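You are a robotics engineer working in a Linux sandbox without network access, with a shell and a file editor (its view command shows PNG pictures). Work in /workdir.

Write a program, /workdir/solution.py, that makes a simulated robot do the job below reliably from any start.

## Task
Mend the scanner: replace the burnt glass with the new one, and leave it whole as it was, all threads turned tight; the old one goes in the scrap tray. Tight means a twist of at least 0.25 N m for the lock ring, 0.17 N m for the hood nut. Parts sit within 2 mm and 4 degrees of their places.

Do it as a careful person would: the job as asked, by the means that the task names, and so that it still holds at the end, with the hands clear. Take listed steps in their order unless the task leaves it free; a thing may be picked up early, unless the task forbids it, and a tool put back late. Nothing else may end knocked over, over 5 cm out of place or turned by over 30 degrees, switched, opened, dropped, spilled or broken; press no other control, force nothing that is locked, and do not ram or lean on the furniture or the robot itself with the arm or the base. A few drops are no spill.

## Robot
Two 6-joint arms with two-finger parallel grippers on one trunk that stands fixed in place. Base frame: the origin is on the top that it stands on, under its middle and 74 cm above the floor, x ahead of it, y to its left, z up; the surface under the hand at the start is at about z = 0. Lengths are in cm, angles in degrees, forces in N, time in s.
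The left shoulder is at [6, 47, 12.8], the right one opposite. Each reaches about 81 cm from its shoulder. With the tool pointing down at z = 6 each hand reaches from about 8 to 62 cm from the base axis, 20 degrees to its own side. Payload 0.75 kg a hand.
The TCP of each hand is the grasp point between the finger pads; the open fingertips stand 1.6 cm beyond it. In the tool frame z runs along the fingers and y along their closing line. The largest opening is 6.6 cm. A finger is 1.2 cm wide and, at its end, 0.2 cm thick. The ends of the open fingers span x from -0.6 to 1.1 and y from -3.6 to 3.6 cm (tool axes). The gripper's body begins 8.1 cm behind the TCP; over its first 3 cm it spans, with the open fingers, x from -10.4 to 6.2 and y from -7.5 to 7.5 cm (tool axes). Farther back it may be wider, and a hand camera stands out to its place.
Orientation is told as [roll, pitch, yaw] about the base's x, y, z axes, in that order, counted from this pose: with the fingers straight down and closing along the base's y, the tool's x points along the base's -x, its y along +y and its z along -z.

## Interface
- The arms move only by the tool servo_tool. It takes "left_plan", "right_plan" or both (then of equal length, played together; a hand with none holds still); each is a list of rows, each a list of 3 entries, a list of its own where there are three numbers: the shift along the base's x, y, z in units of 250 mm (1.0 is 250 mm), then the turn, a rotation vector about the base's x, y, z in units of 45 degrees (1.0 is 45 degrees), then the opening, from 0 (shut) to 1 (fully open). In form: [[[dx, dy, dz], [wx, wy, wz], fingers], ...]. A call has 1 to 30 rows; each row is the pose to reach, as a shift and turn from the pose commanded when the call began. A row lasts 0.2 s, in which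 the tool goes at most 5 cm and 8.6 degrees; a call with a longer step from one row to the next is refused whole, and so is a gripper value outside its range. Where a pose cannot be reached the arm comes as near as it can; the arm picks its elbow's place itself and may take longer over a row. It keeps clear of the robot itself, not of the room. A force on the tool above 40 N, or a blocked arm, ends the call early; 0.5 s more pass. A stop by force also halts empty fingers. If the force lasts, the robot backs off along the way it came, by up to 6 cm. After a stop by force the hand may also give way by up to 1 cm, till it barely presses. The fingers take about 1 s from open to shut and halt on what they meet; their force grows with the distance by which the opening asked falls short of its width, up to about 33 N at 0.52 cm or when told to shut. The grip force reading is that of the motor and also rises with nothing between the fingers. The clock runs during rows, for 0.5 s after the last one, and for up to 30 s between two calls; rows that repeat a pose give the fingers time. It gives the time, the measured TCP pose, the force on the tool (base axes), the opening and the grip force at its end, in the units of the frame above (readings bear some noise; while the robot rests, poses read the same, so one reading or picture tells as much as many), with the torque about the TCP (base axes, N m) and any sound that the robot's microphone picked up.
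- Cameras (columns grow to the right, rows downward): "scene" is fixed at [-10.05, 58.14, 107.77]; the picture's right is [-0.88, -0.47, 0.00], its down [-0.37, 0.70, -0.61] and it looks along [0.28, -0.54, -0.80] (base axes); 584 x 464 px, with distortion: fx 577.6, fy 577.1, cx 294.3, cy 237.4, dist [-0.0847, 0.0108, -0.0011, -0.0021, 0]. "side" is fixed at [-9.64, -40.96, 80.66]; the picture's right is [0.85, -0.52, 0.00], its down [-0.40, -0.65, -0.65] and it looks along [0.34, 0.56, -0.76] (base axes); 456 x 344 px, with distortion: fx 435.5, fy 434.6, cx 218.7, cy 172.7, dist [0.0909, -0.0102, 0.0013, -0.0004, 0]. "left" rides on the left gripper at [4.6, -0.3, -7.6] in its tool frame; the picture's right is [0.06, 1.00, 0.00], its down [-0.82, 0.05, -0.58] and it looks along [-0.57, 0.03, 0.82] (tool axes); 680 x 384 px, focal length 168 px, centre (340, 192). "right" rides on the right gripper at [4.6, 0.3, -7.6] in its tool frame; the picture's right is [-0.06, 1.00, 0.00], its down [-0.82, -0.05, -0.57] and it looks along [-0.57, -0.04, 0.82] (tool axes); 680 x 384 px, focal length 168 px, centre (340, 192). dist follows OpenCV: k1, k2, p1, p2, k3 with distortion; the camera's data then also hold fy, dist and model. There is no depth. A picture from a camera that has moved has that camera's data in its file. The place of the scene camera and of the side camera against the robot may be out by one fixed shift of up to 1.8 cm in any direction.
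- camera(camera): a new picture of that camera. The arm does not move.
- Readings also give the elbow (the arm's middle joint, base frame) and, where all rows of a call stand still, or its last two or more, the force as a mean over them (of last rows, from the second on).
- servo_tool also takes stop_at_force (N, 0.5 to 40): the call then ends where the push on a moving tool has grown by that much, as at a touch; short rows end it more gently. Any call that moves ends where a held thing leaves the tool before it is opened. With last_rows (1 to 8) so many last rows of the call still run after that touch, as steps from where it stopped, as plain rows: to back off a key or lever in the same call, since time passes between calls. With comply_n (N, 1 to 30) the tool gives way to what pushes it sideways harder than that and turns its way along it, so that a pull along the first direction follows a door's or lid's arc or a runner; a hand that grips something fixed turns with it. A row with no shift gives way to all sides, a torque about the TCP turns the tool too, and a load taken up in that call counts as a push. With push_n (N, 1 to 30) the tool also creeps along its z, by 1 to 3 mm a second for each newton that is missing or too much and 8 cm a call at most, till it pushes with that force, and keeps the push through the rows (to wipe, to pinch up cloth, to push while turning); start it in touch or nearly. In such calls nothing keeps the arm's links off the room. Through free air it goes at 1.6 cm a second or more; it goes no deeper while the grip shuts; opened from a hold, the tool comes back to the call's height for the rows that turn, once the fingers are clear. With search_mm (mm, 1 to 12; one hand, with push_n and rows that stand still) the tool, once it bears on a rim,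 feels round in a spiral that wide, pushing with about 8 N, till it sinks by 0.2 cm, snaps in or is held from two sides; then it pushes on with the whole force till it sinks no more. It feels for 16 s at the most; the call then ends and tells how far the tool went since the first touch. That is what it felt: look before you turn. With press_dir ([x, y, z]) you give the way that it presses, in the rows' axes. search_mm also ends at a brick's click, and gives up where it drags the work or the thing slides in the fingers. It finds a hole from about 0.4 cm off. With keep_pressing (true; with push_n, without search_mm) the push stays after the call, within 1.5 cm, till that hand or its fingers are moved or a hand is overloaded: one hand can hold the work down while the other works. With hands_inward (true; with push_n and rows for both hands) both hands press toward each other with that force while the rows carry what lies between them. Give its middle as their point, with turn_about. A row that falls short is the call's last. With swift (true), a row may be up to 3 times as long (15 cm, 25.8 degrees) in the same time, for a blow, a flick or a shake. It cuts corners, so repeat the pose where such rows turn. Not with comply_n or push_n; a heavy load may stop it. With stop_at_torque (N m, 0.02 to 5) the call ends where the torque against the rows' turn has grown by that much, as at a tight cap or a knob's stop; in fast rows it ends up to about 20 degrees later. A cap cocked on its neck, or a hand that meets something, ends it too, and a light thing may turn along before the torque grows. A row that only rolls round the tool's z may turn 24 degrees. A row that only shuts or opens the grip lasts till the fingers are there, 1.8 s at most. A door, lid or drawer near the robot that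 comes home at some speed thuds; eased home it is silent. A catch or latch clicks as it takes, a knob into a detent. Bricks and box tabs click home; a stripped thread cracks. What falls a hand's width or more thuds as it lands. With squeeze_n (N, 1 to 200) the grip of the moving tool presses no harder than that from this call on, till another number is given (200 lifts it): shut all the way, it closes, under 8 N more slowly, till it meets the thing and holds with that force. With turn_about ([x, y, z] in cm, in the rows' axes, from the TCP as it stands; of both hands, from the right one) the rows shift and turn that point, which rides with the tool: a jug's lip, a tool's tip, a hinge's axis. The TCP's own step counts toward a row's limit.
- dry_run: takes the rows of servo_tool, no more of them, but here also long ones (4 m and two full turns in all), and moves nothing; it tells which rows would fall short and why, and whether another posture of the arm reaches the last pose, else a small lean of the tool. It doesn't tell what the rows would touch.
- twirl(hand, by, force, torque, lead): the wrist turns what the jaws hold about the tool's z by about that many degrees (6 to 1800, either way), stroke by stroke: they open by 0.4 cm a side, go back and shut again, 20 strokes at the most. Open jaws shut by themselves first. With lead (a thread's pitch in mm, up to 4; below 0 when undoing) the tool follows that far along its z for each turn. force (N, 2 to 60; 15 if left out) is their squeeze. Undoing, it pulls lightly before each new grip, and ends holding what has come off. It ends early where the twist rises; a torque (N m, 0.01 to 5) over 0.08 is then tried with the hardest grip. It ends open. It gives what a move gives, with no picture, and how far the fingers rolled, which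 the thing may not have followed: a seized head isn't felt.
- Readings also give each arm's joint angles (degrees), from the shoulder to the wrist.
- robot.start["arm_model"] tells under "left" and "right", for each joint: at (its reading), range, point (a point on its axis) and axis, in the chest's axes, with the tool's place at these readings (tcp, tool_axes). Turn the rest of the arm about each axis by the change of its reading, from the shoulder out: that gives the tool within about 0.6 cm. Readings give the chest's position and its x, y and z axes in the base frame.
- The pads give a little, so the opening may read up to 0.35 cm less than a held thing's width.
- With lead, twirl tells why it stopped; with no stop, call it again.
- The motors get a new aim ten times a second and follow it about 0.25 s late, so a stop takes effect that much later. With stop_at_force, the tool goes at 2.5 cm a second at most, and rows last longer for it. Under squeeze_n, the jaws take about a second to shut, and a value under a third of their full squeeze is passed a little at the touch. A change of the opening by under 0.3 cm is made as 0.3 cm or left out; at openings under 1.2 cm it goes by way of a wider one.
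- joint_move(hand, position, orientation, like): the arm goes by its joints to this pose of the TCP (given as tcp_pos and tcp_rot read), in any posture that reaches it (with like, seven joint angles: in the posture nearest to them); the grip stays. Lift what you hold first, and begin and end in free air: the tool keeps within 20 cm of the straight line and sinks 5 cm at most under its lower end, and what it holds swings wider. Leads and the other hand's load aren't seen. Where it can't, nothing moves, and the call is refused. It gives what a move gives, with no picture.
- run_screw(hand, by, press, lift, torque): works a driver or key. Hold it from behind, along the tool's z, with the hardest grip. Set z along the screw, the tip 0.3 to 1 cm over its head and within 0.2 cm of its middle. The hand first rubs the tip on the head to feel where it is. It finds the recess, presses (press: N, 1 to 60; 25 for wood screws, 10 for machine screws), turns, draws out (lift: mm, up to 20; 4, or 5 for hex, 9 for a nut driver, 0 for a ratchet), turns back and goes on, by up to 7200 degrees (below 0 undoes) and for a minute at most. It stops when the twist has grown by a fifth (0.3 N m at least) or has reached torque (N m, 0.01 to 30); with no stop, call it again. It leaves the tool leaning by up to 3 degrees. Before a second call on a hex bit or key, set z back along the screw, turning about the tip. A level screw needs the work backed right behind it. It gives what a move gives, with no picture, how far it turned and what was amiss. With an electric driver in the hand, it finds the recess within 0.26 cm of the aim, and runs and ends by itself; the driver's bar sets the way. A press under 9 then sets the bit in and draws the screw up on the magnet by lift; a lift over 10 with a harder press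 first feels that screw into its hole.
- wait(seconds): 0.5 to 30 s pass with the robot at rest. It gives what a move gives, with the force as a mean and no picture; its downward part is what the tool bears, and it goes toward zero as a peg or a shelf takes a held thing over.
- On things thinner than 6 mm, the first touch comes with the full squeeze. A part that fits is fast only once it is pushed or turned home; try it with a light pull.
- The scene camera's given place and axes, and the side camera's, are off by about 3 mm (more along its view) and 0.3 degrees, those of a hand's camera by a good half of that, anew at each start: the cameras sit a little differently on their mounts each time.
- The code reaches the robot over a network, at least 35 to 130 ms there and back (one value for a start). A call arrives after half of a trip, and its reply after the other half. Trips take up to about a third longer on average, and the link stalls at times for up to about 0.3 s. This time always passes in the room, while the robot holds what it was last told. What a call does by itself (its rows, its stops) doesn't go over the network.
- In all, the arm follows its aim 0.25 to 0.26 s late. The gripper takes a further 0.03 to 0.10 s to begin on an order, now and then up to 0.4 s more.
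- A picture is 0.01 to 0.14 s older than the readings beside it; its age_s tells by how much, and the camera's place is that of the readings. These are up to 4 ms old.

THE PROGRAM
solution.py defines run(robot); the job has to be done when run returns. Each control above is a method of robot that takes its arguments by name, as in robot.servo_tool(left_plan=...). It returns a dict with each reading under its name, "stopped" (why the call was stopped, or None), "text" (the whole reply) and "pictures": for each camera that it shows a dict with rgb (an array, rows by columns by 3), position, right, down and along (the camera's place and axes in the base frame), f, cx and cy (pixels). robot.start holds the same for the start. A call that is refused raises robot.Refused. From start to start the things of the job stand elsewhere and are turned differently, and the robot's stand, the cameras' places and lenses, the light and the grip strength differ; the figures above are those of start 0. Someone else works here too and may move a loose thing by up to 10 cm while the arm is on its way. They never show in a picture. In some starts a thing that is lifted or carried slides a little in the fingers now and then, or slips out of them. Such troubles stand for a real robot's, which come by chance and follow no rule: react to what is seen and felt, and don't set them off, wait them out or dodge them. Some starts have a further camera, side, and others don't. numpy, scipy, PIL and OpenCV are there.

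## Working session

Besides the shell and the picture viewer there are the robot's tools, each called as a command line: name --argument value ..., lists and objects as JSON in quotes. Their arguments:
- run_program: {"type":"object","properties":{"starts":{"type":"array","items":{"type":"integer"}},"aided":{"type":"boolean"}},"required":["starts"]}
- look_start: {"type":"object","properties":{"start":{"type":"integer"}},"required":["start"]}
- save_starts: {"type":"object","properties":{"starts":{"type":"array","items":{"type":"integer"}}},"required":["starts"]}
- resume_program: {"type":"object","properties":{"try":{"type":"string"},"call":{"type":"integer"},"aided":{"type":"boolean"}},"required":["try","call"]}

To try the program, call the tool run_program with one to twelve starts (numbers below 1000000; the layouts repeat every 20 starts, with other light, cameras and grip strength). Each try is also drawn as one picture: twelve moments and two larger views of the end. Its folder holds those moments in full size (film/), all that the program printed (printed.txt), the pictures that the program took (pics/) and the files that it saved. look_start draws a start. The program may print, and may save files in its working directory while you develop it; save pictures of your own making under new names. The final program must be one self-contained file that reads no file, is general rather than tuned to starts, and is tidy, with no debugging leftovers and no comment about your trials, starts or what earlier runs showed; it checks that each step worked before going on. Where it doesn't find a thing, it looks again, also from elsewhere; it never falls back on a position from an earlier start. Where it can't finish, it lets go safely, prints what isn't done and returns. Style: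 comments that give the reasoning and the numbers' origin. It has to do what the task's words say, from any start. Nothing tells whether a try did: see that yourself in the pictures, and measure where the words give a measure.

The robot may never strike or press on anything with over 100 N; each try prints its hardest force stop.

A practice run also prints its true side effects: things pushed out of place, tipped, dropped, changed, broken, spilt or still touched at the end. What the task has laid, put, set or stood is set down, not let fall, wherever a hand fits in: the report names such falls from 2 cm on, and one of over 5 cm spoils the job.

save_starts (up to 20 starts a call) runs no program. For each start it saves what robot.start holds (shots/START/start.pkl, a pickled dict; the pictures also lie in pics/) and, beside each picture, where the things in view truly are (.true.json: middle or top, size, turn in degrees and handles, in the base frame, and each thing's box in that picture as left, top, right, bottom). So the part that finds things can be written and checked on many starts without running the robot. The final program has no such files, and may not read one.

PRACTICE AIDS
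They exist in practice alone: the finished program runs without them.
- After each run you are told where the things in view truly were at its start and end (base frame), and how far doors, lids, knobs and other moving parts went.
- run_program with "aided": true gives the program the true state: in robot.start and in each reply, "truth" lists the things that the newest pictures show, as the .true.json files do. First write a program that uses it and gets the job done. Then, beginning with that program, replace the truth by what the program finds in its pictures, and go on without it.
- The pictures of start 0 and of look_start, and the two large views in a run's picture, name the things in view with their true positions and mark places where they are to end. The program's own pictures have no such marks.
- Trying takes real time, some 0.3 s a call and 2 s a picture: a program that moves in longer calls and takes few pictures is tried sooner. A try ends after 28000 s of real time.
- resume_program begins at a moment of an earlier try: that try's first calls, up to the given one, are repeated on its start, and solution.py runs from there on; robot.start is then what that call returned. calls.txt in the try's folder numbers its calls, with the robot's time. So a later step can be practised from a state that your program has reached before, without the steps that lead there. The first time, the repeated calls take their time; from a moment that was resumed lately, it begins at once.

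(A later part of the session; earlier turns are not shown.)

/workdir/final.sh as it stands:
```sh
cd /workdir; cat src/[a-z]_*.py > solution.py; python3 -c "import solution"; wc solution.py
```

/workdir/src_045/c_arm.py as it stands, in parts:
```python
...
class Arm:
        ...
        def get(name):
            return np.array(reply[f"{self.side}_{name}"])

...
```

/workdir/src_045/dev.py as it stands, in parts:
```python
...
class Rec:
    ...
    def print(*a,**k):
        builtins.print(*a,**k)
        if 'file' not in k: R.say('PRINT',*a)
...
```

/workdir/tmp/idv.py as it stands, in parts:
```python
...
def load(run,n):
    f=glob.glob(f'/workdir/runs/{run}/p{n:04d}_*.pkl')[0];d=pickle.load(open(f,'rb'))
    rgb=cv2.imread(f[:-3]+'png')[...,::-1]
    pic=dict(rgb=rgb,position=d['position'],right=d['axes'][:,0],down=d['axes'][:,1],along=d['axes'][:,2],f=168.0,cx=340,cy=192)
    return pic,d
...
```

```bash
cd /workdir; sed -n 1,136p src/dev.py | cut -c1-170 | head -150; sed -n 254,264p runs/048_start162/calls.txt | cut -c1-400; sed -n 295,303p runs/048_start169/calls.txt | cut -c1-400
```

```text
import pickle, time, traceback
np.set_printoptions(suppress=True,linewidth=250,precision=2)
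NAMES={'hood':'air hood'}
class Rec:
    """development recorder"""
    def __init__(s,robot):
        s._r=robot;s.start=robot.start;s.Refused=robot.Refused;s.n=0;s.log=[];s.truth=robot.start.get('truth');s.f=open('log.txt','w');s.t=robot.start.get('t',0);s.t0=tim
    def say(s,*a):
        print(s.n,' '*s.depth,*[np.round(x,2) if isinstance(x,(np.ndarray,float)) else x for x in a],file=s.f,flush=True)
    def __getattr__(s,name):
        if name.startswith('__'): raise AttributeError(name)
        def f(**k):
            r=getattr(s._r,name)(**k);s.n+=1
            if name=='camera': s.truth=r.get('truth')
            if 't' in r: s.t=r['t']
            ex=[l for l in r['text'].split('\n') if not l.startswith(('left','right','chest','t:','taken','every row'))]
            if ex or 'short' in r['text']: s.say('!!',name,ex or r['text'])
            s.log.append((name,k,{a:b for a,b in r.items() if a not in('text','pictures','truth')}))
            return r
        return f
    def tr(s,part,near):
        c=[t for t in s.truth or [] if 'centre' in t and t['name']==NAMES.get(part.name,part.name)]
        if not c: return ''
        t=min(c,key=lambda t:length(np.array(t['centre'])-near));return f"TRUE {np.array(t['centre'])} tilt {t['tilt']} yaw {t['yaw']}"
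def keep(R,a,v,tag,**k):
    cv2.imwrite(f'p{R.n:04d}_{tag}.png',np.clip(v.rgb[...,::-1],0,255).astype(np.uint8))
    pickle.dump(dict(hand=a.side,q=a.q,mount=a.mount,width=a.width,state=a.survey.state,cov=a.survey.cov,position=v.position,axes=v.axes,truth=R.truth,chain=a.chain.__dic
def hook(cls,name,before=None,after=None):
    f=getattr(cls,name)
    def g(s,*a,**k):
        R=s.robot
        if before: before(R,s,*a,**k)
        R.depth+=1
        try: r=f(s,*a,**k)
        finally: R.depth-=1
        if after: after(R,s,r,*a,**k)
        return r
    setattr(cls,name,g)
def brief(a):
    p,ax=a.pose();return f"{a.side[0]} {p} {Rotation.from_matrix(ax@DOWN).as_euler('xyz',degrees=True).round(1)} F {a.force} T {a.torque[2]} w {a.width}"
def rel(a,p):
    return (p-a.survey.place([0,0,0]))@a.survey.axes
def seen(R,a,r,*_,**k):
    if a.held:
        p,A=a.pose();mid=a.foot()+A@a.hold[:,2]*a.held.shape.height/2
        R.say('see',a.edges,'tip',a.tip,'hold',rotvec(a.hold@spin(-yaw_of(a.hold@DOWN.T@DOWN))@DOWN) if 0 else a.hold[:2,2]*57.3,'mid',mid,'rel',rel(a,mid),R.tr(a.held,mi
    else: R.say('see',a.edges,brief(a),a.survey.state[:3],a.survey.offsets(a.side))
    keep(R,a,r,(a.held.name.replace(' ','') if a.held else 'see'),held=a.held and (a.held.name,a.tip,a.hold))
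def checkpoint(R,job,k):
    rs=[job,job.room,*job.hands]
    for o in rs: o.robot=None
    class P(pickle.Pickler):
        def persistent_id(s,o): return next((n for n in('NUT','GLASS','BURNT','SEAL','RING','HOOD') if o is globals()[n]),None)
    def flat(o): return o
    with open(f'ck{R.n+R.base:04d}_{k}.pkl','wb') as f:
        import copyreg
        P(f).dump(dict(survey=job.survey.__dict__,green=job.room.green,things=[{a:b for a,b in t.__dict__.items() if a in('foot','axes','lost','mounted','place','grasp','
            hands=[{a:(job.room.parts.index(b) if a=='held' and b else b) for a,b in h.__dict__.items() if a not in('robot','room','survey','chain')} for h in job.hands],
    for o in rs: o.robot=R
def restore(R,f):
    import glob,os
    d=pickle.load(open(f,'rb'));live=R.start;R.start=R.start0=pickle.load(open(glob.glob(os.path.dirname(f)+'/ck*_0.pkl')[0],'rb'))['start'];job=Job(R);job.survey.__dict_
    for t,s in zip((job.room.scanner,job.room.tray,job.room.leaflet,*job.room.parts),d['things']): t.__dict__.update(s)
    if isinstance(job.hood.grasp,np.ndarray): job.hood.grasp=(yaw_of(job.hood.grasp),round(lean_for(job.hood.grasp[2])))
    for h,s in zip(job.hands,d['hands']):
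        h.__dict__.update(s)
        if h.held is not None: h.held=job.room.parts[h.held]
    return job
def hooks():
    tag=lambda n:(lambda R,s,*a,**k:R.say(n,getattr(s,'side','')[:1],*[getattr(x,'name',x) for x in a if not isinstance(x,(Hand,tuple))],f't={R.t} real={time.time()-R.t0:
    for n in('pick','park','discard','insert','take_bearings','tighten','start_thread','recover','set_down','examine','drag'): hook(Hand,n,tag(n))
    hook(Hand,'see',after=seen)
    def rec(R,job):
        if R.start.get('truth'):
            time.sleep(1.5);R.camera(camera='scene');v=R.camera(camera='scene')['pictures']['scene'];cv2.imwrite(f'p{R.n:04d}_scene.png',v['rgb'][...,::-1])
            R.say('TRUTH',[(t['name'],t['centre'],t['tilt']) for t in R.truth if 'centre' in t])
    hook(Job,'recover',rec)
    hook(Hand,'behold',after=lambda R,a,r,p,*_:R.say('behold',p.foot,round(tilt_of(p.axes),1),round(yaw_of(p.axes),1),'rel',rel(a,p.foot),R.tr(p,p.foot)))
    hook(Hand,'examine',after=lambda R,a,r,p,*_:R.say('examined',p.foot+p.axes[:,2]*p.shape.height/2,p.axes[:,2],round(tilt_of(p.axes),1),round(yaw_of(p.axes),1),R.tr(p,p
    hook(Hand,'travel',after=lambda R,a,r,*_:R.say('travel',brief(a)))
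    hook(Hand,'grip',after=lambda R,a,r,o,**k:R.say('grip',o,brief(a)))
    hook(Hand,'turn',after=lambda R,a,r,p,ang,**k:R.say('turn',round(ang),r,'roll',a.roll,'tw',a.twist(p),brief(a)))
    hook(Hand,'comes_off',after=lambda R,a,r:R.say('pull',r,brief(a)))
    hook(Hand,'lower',after=lambda R,a,r,*_:R.say('lower',r,a.foot(),'rel',rel(a,a.foot()),a.force))
    def sett(R,a,r,p,ax,tip=np.zeros(3),**k):
        t,A=a.pose();e=t+A@tip-p
        if length(e[:2])>.12 or abs(e[2])>.26: R.say('settle off',e)
    hook(Hand,'settle',after=sett)
    def sagw(R,a,r,*_,**k):
        if np.abs(a.sag).max()>3: R.say('SAG',a.side,a.sag,'q',a.q)
    hook(Hand,'follow',after=sagw)
    def spot(R,room,r,t,v):
        R.say('spot',t.name,round(r[0],2),r[1],round(yaw_of(r[2])),R.tr(t,r[1]))
    hook(Room,'spot',after=spot)
    w=Job.works
    def works(job,step,*a):
        def f(*a):
            try: step(*a)
            except (ValueError,cv2.error): job.robot.say(traceback.format_exc());raise
        return w(job,f,*a)
    Job.works=works
    sh=Shape.shift_in
    def sh2(s,*a):
        r=sh(s,*a)
        if a[-1] in(8,20): REC.say('   shift_in',r[0],round(r[1],2))
        return r
    Shape.shift_in=sh2
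    fit=Shape.fit
    def fit2(s,*a,**k):
        r=fit(s,*a,**k)
        if r[2]<.6 and not getattr(REC,'quiet',0): REC.say('   weak fit',round(r[2],2))
        return r
    Shape.fit=fit2
    if hasattr(Shape,'identify'):
        idf=Shape.identify
        def id2(s,*a):
            REC.quiet=1;t=time.time();r=idf(s,*a);REC.quiet=0;REC.say('   identify',round(r[0],2),round(time.time()-t,1));return r
        Shape.identify=id2
def play(R,job,first=0,last=99):
    steps=job.steps()[first:last]
    for k,s in enumerate(steps,first):
        if k==0 or R.log and R.log[-1][0]!='dry_run': checkpoint(R,job,k)
        R.say('=====',k,s[0],f't={R.t} real={time.time()-R.t0:.0f}')
        if not job.attempt(*s[1:]):
            print('STOPPED',s[0]);job.works(job.stand_clear);return
    R.say('DONE',f't={R.t} real={time.time()-R.t0:.0f}')
def run(robot):
    global REC,print
    R=REC=Rec(robot);R.base=0;R.start0=R.start;hooks();import builtins
    def print(*a,**k):
        builtins.print(*a,**k)
        if 'file' not in k: R.say('PRINT',*a)
    try: exp(R)
    finally: pickle.dump(R.log,open('log.pkl','wb'))
254 410.6 s dry_run
255 417.1 s servo_tool
256 419.5 s servo_tool
257 419.6 s camera
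258 421.3 s servo_tool
259 422.3 s servo_tool
260 423.3 s servo_tool
261 424.3 s servo_tool
262 426.0 s servo_tool
263 427.6 s camera
264 427.6 s camera
295 481.3 s dry_run
296 487.8 s servo_tool
297 490.2 s servo_tool
298 490.2 s camera
299 491.7 s servo_tool
300 492.6 s servo_tool
301 494.6 s servo_tool
302 496.2 s camera
303 496.2 s camera
```

```bash
cd /workdir; python3 - <<'E'
import pickle,numpy as np
np.set_printoptions(suppress=True,precision=2,linewidth=200)
for s,a,b in((162,255,277),(169,296,317)):
    L=pickle.load(open(f'runs/048_start{s}/log.pkl','rb'))
    print(s)
    for i in range(a,b):
        n,k,r=L[i]
        if n=='servo_tool':
            p=k.get('right_plan')
            print(i+1,len(p),'last',np.array(p[-1][0])*25,np.array(p[-1][1])*45,round(p[-1][2]*6.6,2),'->',r['right_tcp_pos'],r['right_tcp_rot'],r['right_wrist_force'],r['right_gripper_width'])
        else: print(i+1,n)
E
grep -h -A8 "pick . burnt glass" runs/04[458]_start*/log.txt | grep "grip 0.0" | awk '{print $4,$7,$NF}' | sort | tr '\n' ';'
```

```text
162
256 9 last [-2.9   3.97 -5.22] [-0.45  0.14  1.96] 5.2 -> [13.73, 5.3, 11.33] [-0.3, -1.1, 47.1] [1.4, 1.7, 1.1] 5.23
257 camera
258 5 last [ 1.04  0.33 -2.03] [ 0.45 -0.16  0.57] 5.2 -> [14.26, 5.78, 9.53] [-0.1, -1.5, 47.7] [0.2, 0.8, 0.6] 5.23
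259 2 last [0.07 0.02 0.98] [ 1.18 -0.46 -0.72] 5.2 -> [14.47, 5.73, 9.21] [-0.6, -1.8, 47.5] [-0.2, 4.2, 0.4] 5.23
260 2 last [-0.16 -0.05 -0.05] [-0.25  0.41  0.6 ] 5.2 -> [14.24, 5.58, 9.05] [-0.3, -1.2, 48.0] [-0.2, 2.3, 0.3] 5.23
261 2 last [0.17 0.31 0.58] [ 0.93 -0.46 -0.87] 5.2 -> [14.33, 5.64, 9.22] [-0.4, -1.4, 47.4] [-0.6, -2.0, -1.5] 5.23
262 3 last [-0.22 -0.13 -0.78] [-0.95  0.26  0.41] 0.0 -> [14.34, 5.74, 8.95] [-0.2, -1.8, 47.3] [0.3, 4.2, 0.4] 4.43
263 camera
264 camera
265 3 last [ 0.01  0.1  -0.26] [ 0.43 -0.12 -0.09] 5.93 -> [14.34, 5.74, 8.96] [-0.1, -1.8, 47.3] [-0.7, -1.3, -0.1] 5.92
266 7 last [-0.15  0.1   4.75] [ 0.83 -0.23  0.09] 5.93 -> [14.34, 5.83, 12.82] [-0.2, -1.9, 47.2] [0.9, -0.5, -0.8] 5.92
267 dry_run
268 dry_run
269 dry_run
270 2 last [ 0.34 -0.31 -2.7 ] [-1.83  0.75  0.08] 5.2 -> [14.34, 5.84, 12.11] [0.0, -1.9, 47.2] [0.4, 1.4, 1.4] 5.23
271 camera
272 6 last [ 0.01 -0.15 -2.63] [-0.12  0.11  0.23] 5.2 -> [14.33, 5.55, 9.25] [-0.1, -1.7, 47.8] [-0.1, 1.8, 0.8] 5.23
273 2 last [ 0.09  0.08 -0.01] [ 0.38 -0.31 -0.74] 5.2 -> [14.37, 5.54, 9.15] [-0.1, -1.7, 47.3] [0.8, 1.8, 1.5] 5.23
274 2 last [-0.04  0.31  0.41] [0.26 0.21 0.72] 5.2 -> [14.47, 5.64, 9.41] [-0.1, -1.6, 47.3] [-0.1, -4.6, -0.6] 5.23
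275 2 last [-0.05  0.08  0.04] [0.27 0.25 0.14] 5.2 -> [14.36, 5.72, 9.46] [0.5, -1.4, 47.7] [-1.0, -4.7, -0.1] 5.23
276 3 last [-0.19 -0.08  0.39] [0.22 0.   0.  ] 0.0 -> [14.4, 5.78, 9.3] [0.7, -1.6, 47.7] [0.2, 2.5, 0.6] 3.49
277 5 last [0.23 0.14 2.59] [ 1.14 -0.01 -0.58] 0.0 -> [14.44, 5.78, 10.79] [0.6, -1.4, 47.7] [-0.7, 0.3, -1.5] 3.49
169
297 9 last [-5.21  3.53 -2.2 ] [-0.61  0.07  3.43] 5.2 -> [15.53, 4.39, 11.65] [-0.9, 3.2, 44.2] [0.6, 0.1, 1.4] 5.24
298 camera
299 4 last [-0.08 -0.06 -0.43] [ 1.96 -0.53  0.71] 5.2 -> [15.54, 4.36, 10.16] [-0.7, 2.6, 44.5] [1.8, 7.0, 0.7] 5.24
300 2 last [-0.16 -0.09  0.02] [-0.4   0.54 -0.72] 5.2 -> [15.4, 4.27, 10.04] [-0.6, 2.9, 44.5] [1.5, 7.3, 0.2] 5.24
301 3 last [ 0.22  0.03 -0.43] [-0.25 -0.06  0.17] 0.0 -> [15.21, 4.09, 9.85] [-0.8, 3.3, 44.6] [0.4, 3.1, 0.9] 4.43
302 camera
303 camera
304 3 last [-0.19 -0.18 -0.2 ] [-0.42  0.15  0.11] 5.93 -> [15.25, 4.15, 9.75] [-0.8, 3.1, 44.6] [1.1, 5.3, 0.9] 5.93
305 8 last [-0.05 -0.06  4.71] [ 0.85 -0.06  0.12] 5.93 -> [15.22, 4.12, 13.8] [-0.9, 3.6, 44.6] [0.4, -1.5, -1.9] 5.93
306 dry_run
307 dry_run
308 dry_run
309 2 last [ 0.45 -0.01 -1.68] [ 0.46 -0.63 -0.77] 5.2 -> [15.31, 4.32, 12.48] [-0.2, 2.3, 44.5] [1.4, 5.7, -0.1] 5.23
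310 camera
311 5 last [ 0.1  -0.   -3.46] [-1.3   0.14 -0.12] 5.2 -> [15.28, 4.18, 10.28] [-0.3, 2.2, 44.3] [-0.4, 1.7, 1.6] 5.23
312 2 last [0.15 0.27 0.22] [ 0.25 -0.47  0.  ] 5.2 -> [15.44, 4.05, 10.13] [-1.0, 2.5, 44.2] [-1.7, -6.1, -1.0] 5.23
313 2 last [-0.07  0.21  0.01] [0.71 0.18 0.66] 5.2 -> [15.45, 4.43, 10.09] [-0.4, 1.8, 44.7] [0.3, -4.1, -0.8] 5.23
314 2 last [ 0.05 -0.18 -0.01] [-0.55 -0.19 -0.82] 5.2 -> [15.41, 4.19, 10.07] [-0.8, 2.3, 44.2] [-1.7, -4.7, -0.9] 5.23
315 2 last [ 0.03  0.12 -0.01] [ 0.35 -0.1   0.66] 5.2 -> [15.46, 4.28, 10.06] [-0.7, 2.1, 44.2] [-0.8, -4.2, -0.6] 5.23
316 3 last [-0.19 -0.05  0.38] [ 0.25  0.06 -0.19] 0.0 -> [15.52, 4.36, 10.18] [-0.6, 1.7, 44.3] [0.1, 0.3, 0.3] 3.47
317 5 last [0.1  0.09 2.85] [ 1.17 -0.48  0.44] 0.0 -> [15.57, 4.31, 11.84] [-0.8, 1.8, 44.5] [-0.1, 1.3, -2.7] 3.47
l 9.5 3.48;l 9.51] 3.47;l 9.54] 3.48;l 9.6 3.49;l 9.61] 3.48;l 9.62] 3.48;l 9.65] 3.48;r 10.01] 3.48;r 2.17] 3.48;r 2.21] 3.49;r 2.22] 3.46;r 2.24] 3.48;r 2.28] 3.48;r 2.32] 3.48;r 2.37] 3.46;r 9.24] 4.43;r 9.31] 4.43;r 9.42] 3.47;r 9.45] 3.49;r 9.46] 3.49;r 9.47] 3.48;r 9.47] 3.48;r 9.51] 3.48;r 9.53] 3.48;r 9.54] 3.47;r 9.55] 3.46;r 9.56] 3.47;r 9.58] 3.49;r 9.61] 3.48;r 9.61] 3.48;r 9.68] 3.46;r 9.68] 3.47;r 9.72] 3.48;
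```

```bash
cd /workdir; ./final.sh; cp solution.py tmp/final_049.py; rm -rf src_049; cp -r src src_049; awk 'length>120' solution.py | wc -l; grep -n -i -E "open\(|pickle|truth|imwrite|debug|TODO" solution.py; python3 -m pyflakes solution.py 2>&1 | head; md5sum solution.py
```

```text
  2154  14205 112834 solution.py
0
python3.13: No module named pyflakes
091bb59279cf3b0645e3851cce66dc77  solution.py
```

run_program --starts '[170,171,172,173,174,175,176,177,178,179,180,181]' --aided false

```text
start 170: the program ran to its end; ended at 1135 s after 686 calls; force stops 0; side effects: none; picture: runs/049_start170/film.png
truly, at the start (base frame, cm): new glass middle [0.9, 19.3, 0.8], turned -155.0 degrees; air hood middle [14.5, 10.0, 9.4], turned -90.0 degrees; lock ring middle [14.5, 10.0, 8.3], turned -90.0 degrees; hood nut middle [14.5, 17.0, 8.0], turned -90.0 degrees; hood nut middle [14.5, 3.0, 8.0], turned -90.0 degrees; burnt glass middle [14.5, 10.0, 8.0], turned -90.0 degrees; scrap tray top [29.4, -18.3, 0.4], turned -104.0 degrees; leaflet middle [39.5, 13.8, 13.3], turned -94.0 degrees; scrap tray middle [29.4, -18.3, 1.3], turned -104.0 degrees
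truly, at the end (base frame, cm): new glass middle [14.5, 10.0, 8.0], turned -95.0 degrees; air hood middle [14.5, 10.1, 9.4], turned -90.0 degrees; lock ring middle [14.5, 10.0, 8.3], turned -66.0 degrees; hood nut middle [14.5, 17.0, 8.0], turned 154.0 degrees; hood nut middle [14.5, 3.0, 8.0], turned -127.0 degrees; burnt glass middle [29.4, -18.2, 1.2], turned -16.0 degrees; scrap tray top [29.4, -18.2, 0.4], turned -104.0 degrees; leaflet middle [39.5, 13.8, 13.3], turned -94.0 degrees; scrap tray middle [29.4, -18.2, 1.3], turned -104.0 degrees
The scanner is mended.

start 171: the program ran to its end; ended at 1153 s after 685 calls; force stops 0; side effects: none; picture: runs/049_start171/film.png
truly, at the start (base frame, cm): new glass middle [14.8, 26.6, 0.8], turned -142.0 degrees; seal ring middle [14.5, 10.0, 8.8], turned -90.0 degrees; air hood middle [14.5, 10.0, 9.4], turned -90.0 degrees; lock ring middle [14.5, 10.0, 8.3], turned -90.0 degrees; hood nut middle [14.5, 17.0, 8.0], turned -90.0 degrees; hood nut middle [14.5, 3.0, 8.0], turned -90.0 degrees; burnt glass middle [14.5, 10.0, 8.0], turned -90.0 degrees; scrap tray top [29.9, -21.3, 0.4], turned -110.0 degrees; leaflet middle [38.7, 15.7, 13.3], turned -101.0 degrees; scrap tray middle [29.9, -21.3, 1.3], turned -110.0 degrees
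truly, at the end (base frame, cm): new glass middle [14.5, 10.0, 8.0], turned -126.0 degrees; seal ring middle [14.5, 10.1, 8.8], turned -44.0 degrees; air hood middle [14.6, 10.0, 9.4], turned -90.0 degrees; lock ring middle [14.5, 10.0, 8.3], turned -32.0 degrees; hood nut middle [14.5, 17.0, 8.0], turned -180.0 degrees; hood nut middle [14.5, 3.0, 8.0], turned 161.0 degrees; burnt glass middle [29.6, -21.1, 1.2], turned 164.0 degrees; scrap tray top [29.9, -21.3, 0.4], turned -110.0 degrees; leaflet middle [38.7, 15.7, 13.3], turned -101.0 degrees; scrap tray middle [29.9, -21.3, 1.3], turned -110.0 degrees
Setback: the burnt glass is not where it was
The scanner is mended.

start 172: the program ran to its end; ended at 1033 s after 667 calls; force stops 0; side effects: none; picture: runs/049_start172/film.png
truly, at the start (base frame, cm): new glass middle [23.7, 34.9, 0.8], turned -151.0 degrees; seal ring middle [14.5, 10.0, 8.8], turned -90.0 degrees; air hood middle [14.5, 10.0, 9.4], turned -90.0 degrees; lock ring middle [14.5, 10.0, 8.3], turned -90.0 degrees; hood nut middle [14.5, 17.0, 8.0], turned -90.0 degrees; hood nut middle [14.5, 3.0, 8.0], turned -90.0 degrees; burnt glass middle [14.5, 10.0, 8.0], turned -90.0 degrees; scrap tray top [31.3, -21.8, 0.4], turned -77.0 degrees; leaflet middle [43.6, 24.8, 13.3], turned -91.0 degrees; scrap tray middle [31.3, -21.8, 1.3], turned -77.0 degrees
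truly, at the end (base frame, cm): new glass middle [14.5, 10.0, 8.0], turned -168.0 degrees; seal ring middle [14.5, 10.0, 8.8], turned 60.0 degrees; air hood middle [14.5, 10.0, 9.4], turned -90.0 degrees; lock ring middle [14.5, 10.0, 8.3], turned 169.0 degrees; hood nut middle [14.5, 17.0, 8.0], turned -39.0 degrees; hood nut middle [14.5, 3.0, 8.0], turned 169.0 degrees; burnt glass middle [31.5, -21.9, 1.2], turned -150.0 degrees; scrap tray top [31.3, -21.8, 0.4], turned -77.0 degrees; leaflet middle [43.6, 24.8, 13.3], turned -91.0 degrees; scrap tray middle [31.3, -21.8, 1.3], turned -77.0 degrees
The scanner is mended.

start 173: the program ran to its end; ended at 1265 s after 772 calls; force stops 0; side effects: none; picture: runs/049_start173/film.png
truly, at the start (base frame, cm): new glass middle [31.8, 33.8, 0.8], turned 56.0 degrees; seal ring middle [24.5, 5.0, 8.8], turned -90.0 degrees; air hood middle [24.5, 5.0, 9.4], turned -90.0 degrees; lock ring middle [24.5, 5.0, 8.3], turned -90.0 degrees; hood nut middle [24.5, 12.0, 8.0], turned -90.0 degrees; hood nut middle [24.5, -2.0, 8.0], turned -90.0 degrees; burnt glass middle [24.5, 5.0, 8.0], turned -90.0 degrees; scrap tray top [43.0, -14.1, 0.4], turned -122.0 degrees; leaflet middle [46.8, 18.8, 13.3], turned -89.0 degrees; scrap tray middle [43.0, -14.1, 1.3], turned -122.0 degrees
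truly, at the end (base frame, cm): new glass middle [24.5, 5.0, 8.0], turned 161.0 degrees; seal ring middle [24.5, 5.1, 8.8], turned 97.0 degrees; air hood middle [24.5, 5.0, 9.4], turned -90.0 degrees; lock ring middle [24.5, 5.0, 8.3], turned 69.0 degrees; hood nut middle [24.5, 12.0, 8.0], turned -176.0 degrees; hood nut middle [24.5, -2.0, 8.0], turned -18.0 degrees; burnt glass middle [43.0, -14.0, 1.2], turned -71.0 degrees; scrap tray top [43.0, -14.1, 0.4], turned -122.0 degrees; leaflet middle [46.8, 18.8, 13.3], turned -89.0 degrees; scrap tray middle [43.0, -14.1, 1.3], turned -122.0 degrees
Setback: stopped in row 6 (left hand): the held thing left the tool; the commanded pose is now the measured one
Setback: stopped in row 14 (left hand): the held thing left the tool; the commanded pose is now the measured one
Setback: the hood nut is not where it was
The scanner is mended.

start 174: the program ran to its end; ended at 1068 s after 607 calls; force stops 0; side effects: none; picture: runs/049_start174/film.png
truly, at the start (base frame, cm): new glass middle [27.0, 27.0, 0.8], turned -175.0 degrees; seal ring middle [34.5, 0.0, 8.8], turned -90.0 degrees; air hood middle [34.5, 0.0, 9.4], turned -90.0 degrees; lock ring middle [34.5, 0.0, 8.3], turned -90.0 degrees; hood nut middle [34.5, 7.0, 8.0], turned -90.0 degrees; hood nut middle [34.5, -7.0, 8.0], turned -90.0 degrees; burnt glass middle [34.5, 0.0, 8.0], turned -90.0 degrees; scrap tray top [47.3, -32.2, 0.4], turned -80.0 degrees; leaflet middle [60.5, 7.3, 13.3], turned -96.0 degrees; scrap tray middle [47.3, -32.2, 1.3], turned -80.0 degrees
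truly, at the end (base frame, cm): new glass middle [34.6, 0.0, 8.0], turned -175.0 degrees; seal ring middle [34.6, -0.1, 8.8], turned -1.0 degrees; air hood middle [34.5, 0.1, 9.4], turned -90.0 degrees; lock ring middle [34.5, 0.0, 8.3], turned 14.0 degrees; hood nut middle [34.5, 7.0, 8.0], turned 103.0 degrees; hood nut middle [34.5, -7.0, 8.0], turned -17.0 degrees; burnt glass middle [47.6, -32.3, 1.2], turned -120.0 degrees; scrap tray top [47.4, -32.2, 0.4], turned -80.0 degrees; scrap tray middle [47.4, -32.2, 1.3], turned -80.0 degrees
The scanner is mended.

start 175: the program ran to its end; ended at 1029 s after 587 calls; force stops 0; side effects: none; picture: runs/049_start175/film.png
truly, at the start (base frame, cm): new glass middle [13.9, 1.8, 0.8], turned -151.0 degrees; seal ring middle [24.5, 0.0, 8.8], turned -90.0 degrees; air hood middle [24.5, 0.0, 9.4], turned -90.0 degrees; lock ring middle [24.5, 0.0, 8.3], turned -90.0 degrees; hood nut middle [24.5, 7.0, 8.0], turned -90.0 degrees; hood nut middle [24.5, -7.0, 8.0], turned -90.0 degrees; burnt glass middle [24.5, 0.0, 8.0], turned -90.0 degrees; scrap tray top [27.9, -19.0, 0.4], turned -93.0 degrees; scrap tray middle [27.9, -19.0, 1.3], turned -93.0 degrees; leaflet middle [55.1, 4.2, 13.3], turned -91.0 degrees
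truly, at the end (base frame, cm): new glass middle [24.5, 0.0, 8.0], turned 162.0 degrees; seal ring middle [24.5, 0.1, 8.8], turned -145.0 degrees; air hood middle [24.4, 0.1, 9.4], turned -90.0 degrees; lock ring middle [24.5, 0.0, 8.3], turned 15.0 degrees; hood nut middle [24.5, 7.0, 8.0], turned -44.0 degrees; hood nut middle [24.5, -7.0, 8.0], turned 87.0 degrees; burnt glass middle [27.8, -19.0, 1.2], turned -75.0 degrees; scrap tray top [27.9, -19.0, 0.4], turned -93.0 degrees; scrap tray middle [27.9, -19.0, 1.3], turned -93.0 degrees
The scanner is mended.

start 176: the program ran to its end; ended at 1048 s after 600 calls; force stops 0; side effects: none; picture: runs/049_start176/film.png
truly, at the start (base frame, cm): new glass middle [4.0, 12.8, 0.8], turned -156.0 degrees; air hood middle [19.5, 10.0, 9.4], turned -90.0 degrees; lock ring middle [19.5, 10.0, 8.3], turned -90.0 degrees; hood nut middle [19.5, 17.0, 8.0], turned -90.0 degrees; hood nut middle [19.5, 3.0, 8.0], turned -90.0 degrees; burnt glass middle [19.5, 10.0, 8.0], turned -90.0 degrees; scrap tray top [17.1, -11.9, 0.4], turned -58.0 degrees; leaflet middle [43.7, 20.5, 13.3], turned -73.0 degrees
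truly, at the end (base frame, cm): new glass middle [19.5, 10.0, 8.0], turned 114.0 degrees; air hood middle [19.5, 10.1, 9.4], turned -90.0 degrees; lock ring middle [19.5, 10.0, 8.3], turned -57.0 degrees; hood nut middle [19.5, 17.0, 8.0], turned -36.0 degrees; hood nut middle [19.5, 3.0, 8.0], turned 3.0 degrees; burnt glass middle [17.2, -12.0, 1.2], turned -119.0 degrees; scrap tray top [17.1, -11.8, 0.4], turned -58.0 degrees; leaflet middle [43.7, 20.5, 13.3], turned -73.0 degrees
Setback: the new glass stands elsewhere than expected
The scanner is mended.

start 177: the program ran to its end; ended at 1088 s after 660 calls; force stops 0; side effects: none; picture: runs/049_start177/film.png
truly, at the start (base frame, cm): new glass middle [11.1, 15.4, 0.8], turned -43.0 degrees; seal ring middle [24.5, 10.0, 8.8], turned -90.0 degrees; air hood middle [24.5, 10.0, 9.4], turned -90.0 degrees; lock ring middle [24.5, 10.0, 8.3], turned -90.0 degrees; hood nut middle [24.5, 17.0, 8.0], turned -90.0 degrees; hood nut middle [24.5, 3.0, 8.0], turned -90.0 degrees; burnt glass middle [24.5, 10.0, 8.0], turned -90.0 degrees; scrap tray top [19.9, -22.5, 0.4], turned -70.0 degrees; leaflet middle [52.5, 17.5, 13.3], turned -84.0 degrees; scrap tray middle [19.9, -22.5, 1.3], turned -70.0 degrees
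truly, at the end (base frame, cm): new glass middle [24.5, 10.0, 8.0], turned -14.0 degrees; seal ring middle [24.5, 9.9, 8.8], turned 74.0 degrees; air hood middle [24.6, 10.1, 9.4], turned -90.0 degrees; lock ring middle [24.5, 10.0, 8.3], turned -45.0 degrees; hood nut middle [24.5, 17.0, 8.0], turned -51.0 degrees; hood nut middle [24.5, 3.0, 8.0], turned 132.0 degrees; burnt glass middle [19.7, -22.5, 1.2], turned -149.0 degrees; scrap tray top [20.0, -22.5, 0.4], turned -70.0 degrees; leaflet middle [52.5, 17.5, 13.3], turned -84.0 degrees; scrap tray middle [20.0, -22.5, 1.3], turned -70.0 degrees
Setback: stopped in row 10 (left hand): the held thing left the tool; the commanded pose is now the measured one
The scanner is mended.

start 178: the program ran to its end; ended at 1041 s after 606 calls; force stops 0; side effects: none; picture: runs/049_start178/film.png
truly, at the start (base frame, cm): new glass middle [21.2, 30.0, 0.8], turned 28.0 degrees; seal ring middle [29.5, 0.0, 8.8], turned -90.0 degrees; air hood middle [29.5, 0.0, 9.4], turned -90.0 degrees; lock ring middle [29.5, 0.0, 8.3], turned -90.0 degrees; hood nut middle [29.5, 7.0, 8.0], turned -90.0 degrees; hood nut middle [29.5, -7.0, 8.0], turned -90.0 degrees; burnt glass middle [29.5, 0.0, 8.0], turned -90.0 degrees; scrap tray top [28.7, -33.8, 0.4], turned -117.0 degrees; leaflet middle [47.1, 4.0, 13.3], turned -81.0 degrees; scrap tray middle [28.7, -33.8, 1.3], turned -117.0 degrees
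truly, at the end (base frame, cm): new glass middle [29.4, 0.0, 8.0], turned 29.0 degrees; seal ring middle [29.4, -0.1, 8.8], turned 135.0 degrees; air hood middle [29.5, 0.0, 9.4], turned -89.0 degrees; lock ring middle [29.5, 0.0, 8.3], turned -69.0 degrees; hood nut middle [29.5, 7.0, 8.0], turned -71.0 degrees; hood nut middle [29.5, -7.0, 8.0], turned -56.0 degrees; burnt glass middle [28.5, -33.9, 1.2], turned -106.0 degrees; scrap tray top [28.7, -33.8, 0.4], turned -117.0 degrees; scrap tray middle [28.7, -33.8, 1.3], turned -117.0 degrees
The scanner is mended.

start 179: the program ran to its end; ended at 1045 s after 667 calls; force stops 0; side effects: none; picture: runs/049_start179/film.png
truly, at the start (base frame, cm): new glass middle [9.5, 19.6, 0.8], turned 42.0 degrees; seal ring middle [14.5, 5.0, 8.8], turned -90.0 degrees; air hood middle [14.5, 5.0, 9.4], turned -90.0 degrees; lock ring middle [14.5, 5.0, 8.3], turned -90.0 degrees; hood nut middle [14.5, 12.0, 8.0], turned -90.0 degrees; hood nut middle [14.5, -2.0, 8.0], turned -90.0 degrees; burnt glass middle [14.5, 5.0, 8.0], turned -90.0 degrees; scrap tray top [14.1, -21.4, 0.4], turned -95.0 degrees; leaflet middle [39.4, 7.0, 13.3], turned -91.0 degrees; scrap tray middle [14.1, -21.4, 1.3], turned -95.0 degrees
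truly, at the end (base frame, cm): new glass middle [14.6, 5.0, 8.0], turned 41.0 degrees; seal ring middle [14.6, 5.0, 8.8], turned 90.0 degrees; air hood middle [14.6, 5.0, 9.4], turned -90.0 degrees; lock ring middle [14.5, 5.0, 8.3], turned 110.0 degrees; hood nut middle [14.5, 12.0, 8.0], turned -37.0 degrees; hood nut middle [14.5, -2.0, 8.0], turned 5.0 degrees; burnt glass middle [14.1, -21.5, 1.2], turned -59.0 degrees; scrap tray top [14.1, -21.3, 0.4], turned -95.0 degrees; scrap tray middle [14.1, -21.3, 1.3], turned -95.0 degrees; leaflet middle [39.4, 7.0, 13.3], turned -91.0 degrees
Setback: the hood nut is not where it was
The scanner is mended.

start 180: the program ran to its end; ended at 1009 s after 560 calls; force stops 0; side effects: none; picture: runs/049_start180/film.png
truly, at the start (base frame, cm): new glass middle [37.8, 1.2, 0.8], turned -105.0 degrees; seal ring middle [24.5, 5.0, 8.8], turned -90.0 degrees; air hood middle [24.5, 5.0, 9.4], turned -90.0 degrees; lock ring middle [24.5, 5.0, 8.3], turned -90.0 degrees; hood nut middle [24.5, 12.0, 8.0], turned -90.0 degrees; hood nut middle [24.5, -2.0, 8.0], turned -90.0 degrees; burnt glass middle [24.5, 5.0, 8.0], turned -90.0 degrees; scrap tray top [23.7, -16.5, 0.4], turned -131.0 degrees; scrap tray middle [23.7, -16.5, 1.3], turned -131.0 degrees; leaflet middle [54.2, -3.1, 13.3], turned -93.0 degrees
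truly, at the end (base frame, cm): new glass middle [24.5, 5.0, 8.0], turned -121.0 degrees; air hood middle [24.5, 5.1, 9.4], turned -90.0 degrees; lock ring middle [24.5, 5.0, 8.3], turned 160.0 degrees; hood nut middle [24.5, 12.0, 8.0], turned -61.0 degrees; hood nut middle [24.5, -2.0, 8.0], turned 126.0 degrees; burnt glass middle [23.7, -16.7, 1.2], turned -75.0 degrees; scrap tray top [23.7, -16.5, 0.4], turned -131.0 degrees; scrap tray middle [23.7, -16.5, 1.3], turned -131.0 degrees
The scanner is mended.

start 181: the program ran to its end; ended at 1037 s after 621 calls; force stops 0; side effects: none; picture: runs/049_start181/film.png
truly, at the start (base frame, cm): new glass middle [18.7, 15.1, 0.8], turned -151.0 degrees; seal ring middle [19.5, -5.0, 8.8], turned -90.0 degrees; air hood middle [19.5, -5.0, 9.4], turned -90.0 degrees; lock ring middle [19.5, -5.0, 8.3], turned -90.0 degrees; hood nut middle [19.5, 2.0, 8.0], turned -90.0 degrees; hood nut middle [19.5, -12.0, 8.0], turned -90.0 degrees; burnt glass middle [19.5, -5.0, 8.0], turned -90.0 degrees; scrap tray top [37.2, -36.4, 0.4], turned -76.0 degrees; leaflet middle [43.5, 3.4, 13.3], turned -103.0 degrees; scrap tray middle [37.2, -36.4, 1.3], turned -76.0 degrees
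truly, at the end (base frame, cm): new glass middle [19.5, -5.0, 8.0], turned -137.0 degrees; air hood middle [19.5, -5.1, 9.4], turned -90.0 degrees; lock ring middle [19.5, -5.0, 8.3], turned 145.0 degrees; hood nut middle [19.5, 2.0, 8.0], turned -71.0 degrees; hood nut middle [19.5, -12.0, 8.0], turned 147.0 degrees; burnt glass middle [37.2, -36.5, 1.2], turned -119.0 degrees; scrap tray top [37.3, -36.4, 0.4], turned -76.0 degrees; scrap tray middle [37.3, -36.4, 1.3], turned -76.0 degrees
Setback: the new glass stands elsewhere than expected
The scanner is mended.
```

```bash
cd /workdir; for s in 170 176 180 181; do ls runs/049_start$s; ls runs/049_start$s/pics | grep -c png; ls runs/049_start$s/pics | grep png | tr '\n' ' ' | cut -c1-1800; echo; done; md5sum solution.py runs/049_start170/solution.py
```

```text
calls.txt
film
film.png
pics
printed.txt
solution.py
89
000_left.png 000_right.png 000_scene.png 000_side.png 001_left.png 002_right.png 007_scene.png 008_scene.png 009_side.png 012_left.png 015_left.png 018_left.png 076_left.png 085_left.png 097_left.png 104_left.png 174_left.png 183_left.png 192_left.png 198_left.png 204_left.png 209_left.png 219_left.png 224_left.png 252_left.png 262_left.png 270_left.png 275_left.png 279_left.png 288_left.png 298_left.png 304_left.png 311_left.png 317_left.png 325_left.png 333_right.png 337_right.png 340_right.png 343_right.png 350_right.png 353_right.png 355_right.png 364_right.png 371_left.png 376_left.png 381_left.png 388_left.png 392_left.png 398_left.png 402_left.png 408_left.png 410_left.png 414_left.png 421_left.png 426_left.png 432_left.png 436_left.png 442_left.png 445_left.png 449_left.png 456_left.png 459_left.png 467_left.png 470_left.png 475_left.png 479_left.png 484_left.png 488_left.png 524_left.png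 526_left.png 534_left.png 541_left.png 545_left.png 558_left.png 567_left.png 571_left.png 577_left.png 579_left.png 585_left.png 592_left.png 598_left.png 604_left.png 663_left.png 665_left.png 670_left.png 676_left.png 680_left.png 685_left.png 745_right.png 

calls.txt
film
film.png
pics
printed.txt
solution.py
86
000_left.png 000_right.png 000_scene.png 000_side.png 001_left.png 003_right.png 008_scene.png 009_scene.png 010_side.png 013_left.png 016_left.png 019_left.png 079_left.png 086_left.png 095_left.png 098_left.png 147_left.png 154_left.png 163_left.png 167_left.png 173_left.png 179_left.png 188_left.png 192_left.png 218_left.png 225_left.png 232_left.png 236_left.png 241_left.png 249_left.png 258_left.png 263_left.png 267_left.png 270_left.png 281_left.png 287_right.png 289_right.png 291_right.png 293_right.png 300_right.png 303_right.png 305_right.png 315_right.png 323_left.png 331_left.png 333_left.png 338_left.png 344_left.png 347_left.png 352_left.png 355_left.png 362_left.png 364_left.png 371_left.png 378_left.png 381_left.png 386_left.png 389_left.png 394_left.png 396_left.png 400_left.png 407_left.png 411_left.png 417_left.png 422_left.png 463_left.png 466_left.png 472_left.png 475_left.png 481_left.png 488_left.png 496_left.png 499_left.png 502_left.png 506_left.png 511_left.png 518_left.png 522_left.png 527_left.png 581_left.png 584_left.png 589_left.png 592_left.png 597_left.png 601_left.png 656_right.png 

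calls.txt
film
film.png
pics
printed.txt
solution.py
80
000_left.png 000_right.png 000_scene.png 000_side.png 001_left.png 003_right.png 007_scene.png 008_scene.png 009_side.png 012_left.png 015_left.png 018_left.png 083_left.png 087_left.png 096_left.png 102_right.png 104_right.png 107_right.png 162_right.png 170_right.png 178_right.png 182_left.png 187_left.png 189_left.png 199_left.png 201_left.png 235_left.png 242_left.png 250_left.png 254_left.png 259_left.png 264_left.png 273_left.png 278_right.png 284_right.png 290_right.png 292_right.png 301_right.png 305_left.png 310_left.png 315_left.png 317_left.png 323_left.png 330_left.png 333_left.png 338_left.png 340_left.png 350_left.png 352_left.png 356_left.png 362_left.png 365_left.png 367_left.png 370_left.png 374_left.png 380_left.png 384_left.png 389_left.png 396_left.png 428_left.png 430_left.png 434_left.png 437_left.png 443_left.png 451_left.png 461_left.png 464_left.png 467_right.png 469_right.png 473_right.png 476_right.png 480_right.png 485_right.png 546_left.png 548_left.png 553_left.png 555_left.png 559_left.png 563_left.png 616_right.png 

calls.txt
film
film.png
pics
printed.txt
solution.py
84
000_left.png 000_right.png 000_scene.png 000_side.png 001_left.png 003_right.png 007_scene.png 008_scene.png 009_side.png 015_left.png 020_left.png 024_left.png 097_left.png 101_left.png 110_left.png 114_right.png 116_right.png 118_right.png 177_right.png 182_right.png 192_right.png 195_right.png 199_right.png 205_right.png 214_right.png 217_right.png 251_right.png 257_right.png 267_right.png 270_right.png 276_right.png 281_right.png 290_right.png 295_right.png 302_right.png 304_right.png 306_right.png 315_right.png 318_left.png 321_left.png 324_left.png 334_left.png 340_left.png 347_left.png 351_left.png 368_left.png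 379_left.png 383_left.png 386_left.png 391_right.png 393_right.png 398_right.png 401_right.png 407_right.png 413_right.png 416_right.png 418_right.png 420_right.png 424_right.png 426_right.png 429_right.png 441_right.png 445_right.png 480_right.png 482_right.png 486_right.png 493_right.png 497_right.png 505_right.png 515_right.png 518_right.png 520_right.png 523_right.png 528_right.png 532_right.png 534_right.png 540_right.png 600_left.png 602_left.png 607_left.png 612_left.png 617_left.png 621_left.png 677_right.png 

091bb59279cf3b0645e3851cce66dc77  solution.py
091bb59279cf3b0645e3851cce66dc77  runs/049_start170/solution.py
```

View /workdir/runs/049_start180/film.png

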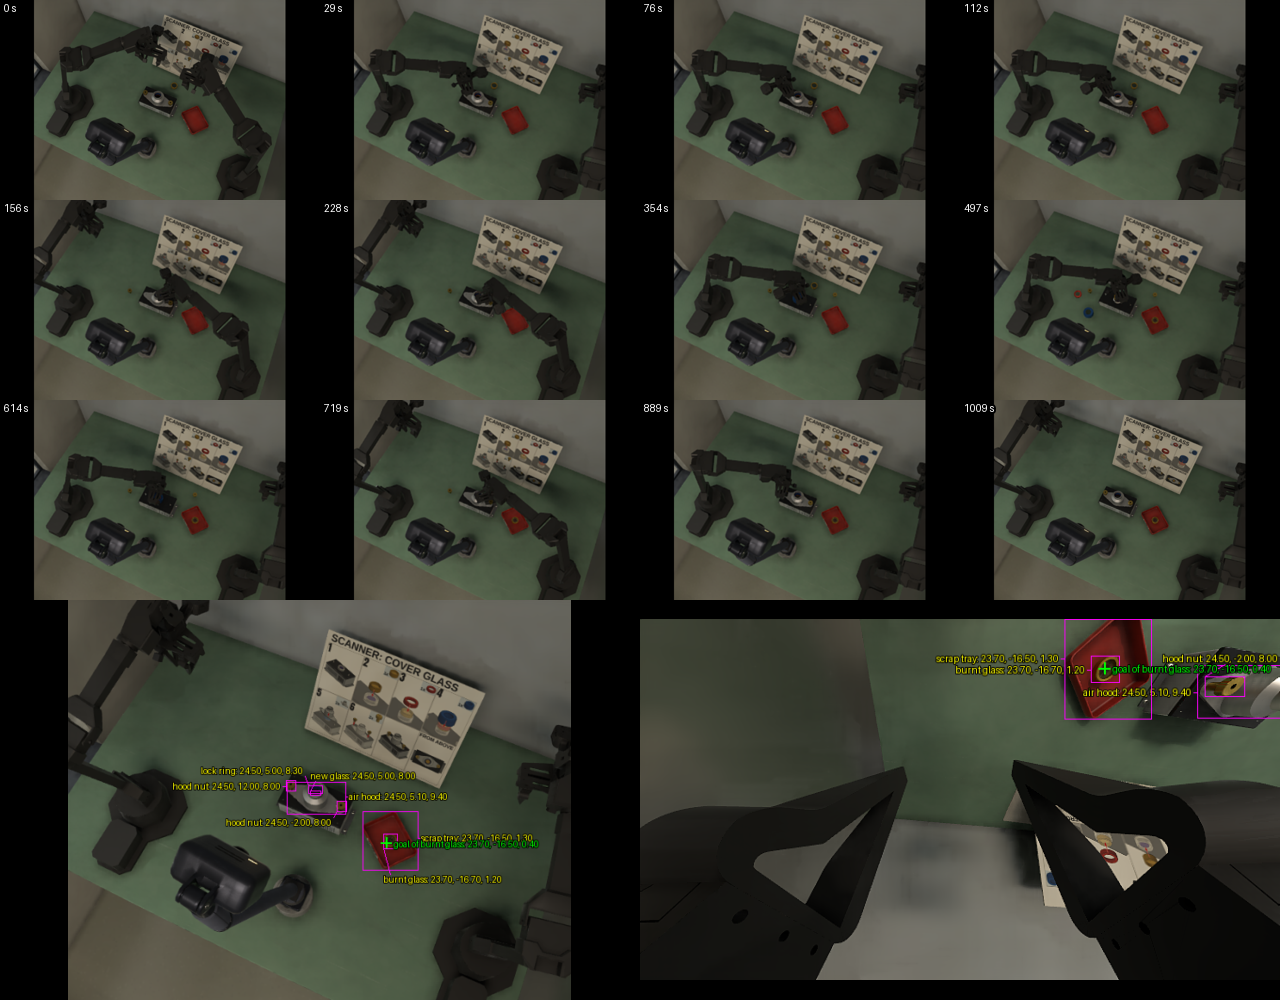

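```bash
cd /workdir; python3 - <<'E'
import cv2,numpy as np
sel={170:['449_left','479_left','484_left','524_left'],176:['389_left','411_left','417_left','463_left'],180:['362_left','384_left','389_left','428_left'],181:['413_right','429_right','441_right','480_right']}
rows=[]
for s,fs in sel.items():
    r=[]
    for f in fs:
        im=cv2.imread(f'runs/049_start{s}/pics/{f}.png')[60:320,190:490]
        im=np.clip(im.astype(float)*1.6,0,255).astype(np.uint8).copy()
        cv2.putText(im,f'{s} {f}',(4,14),0,0.45,(0,255,255),1);r.append(im)
    rows.append(np.hstack(r))
cv2.imwrite('tmp/seal049.png',np.vstack(rows))
E
```

```text
(no output)
```

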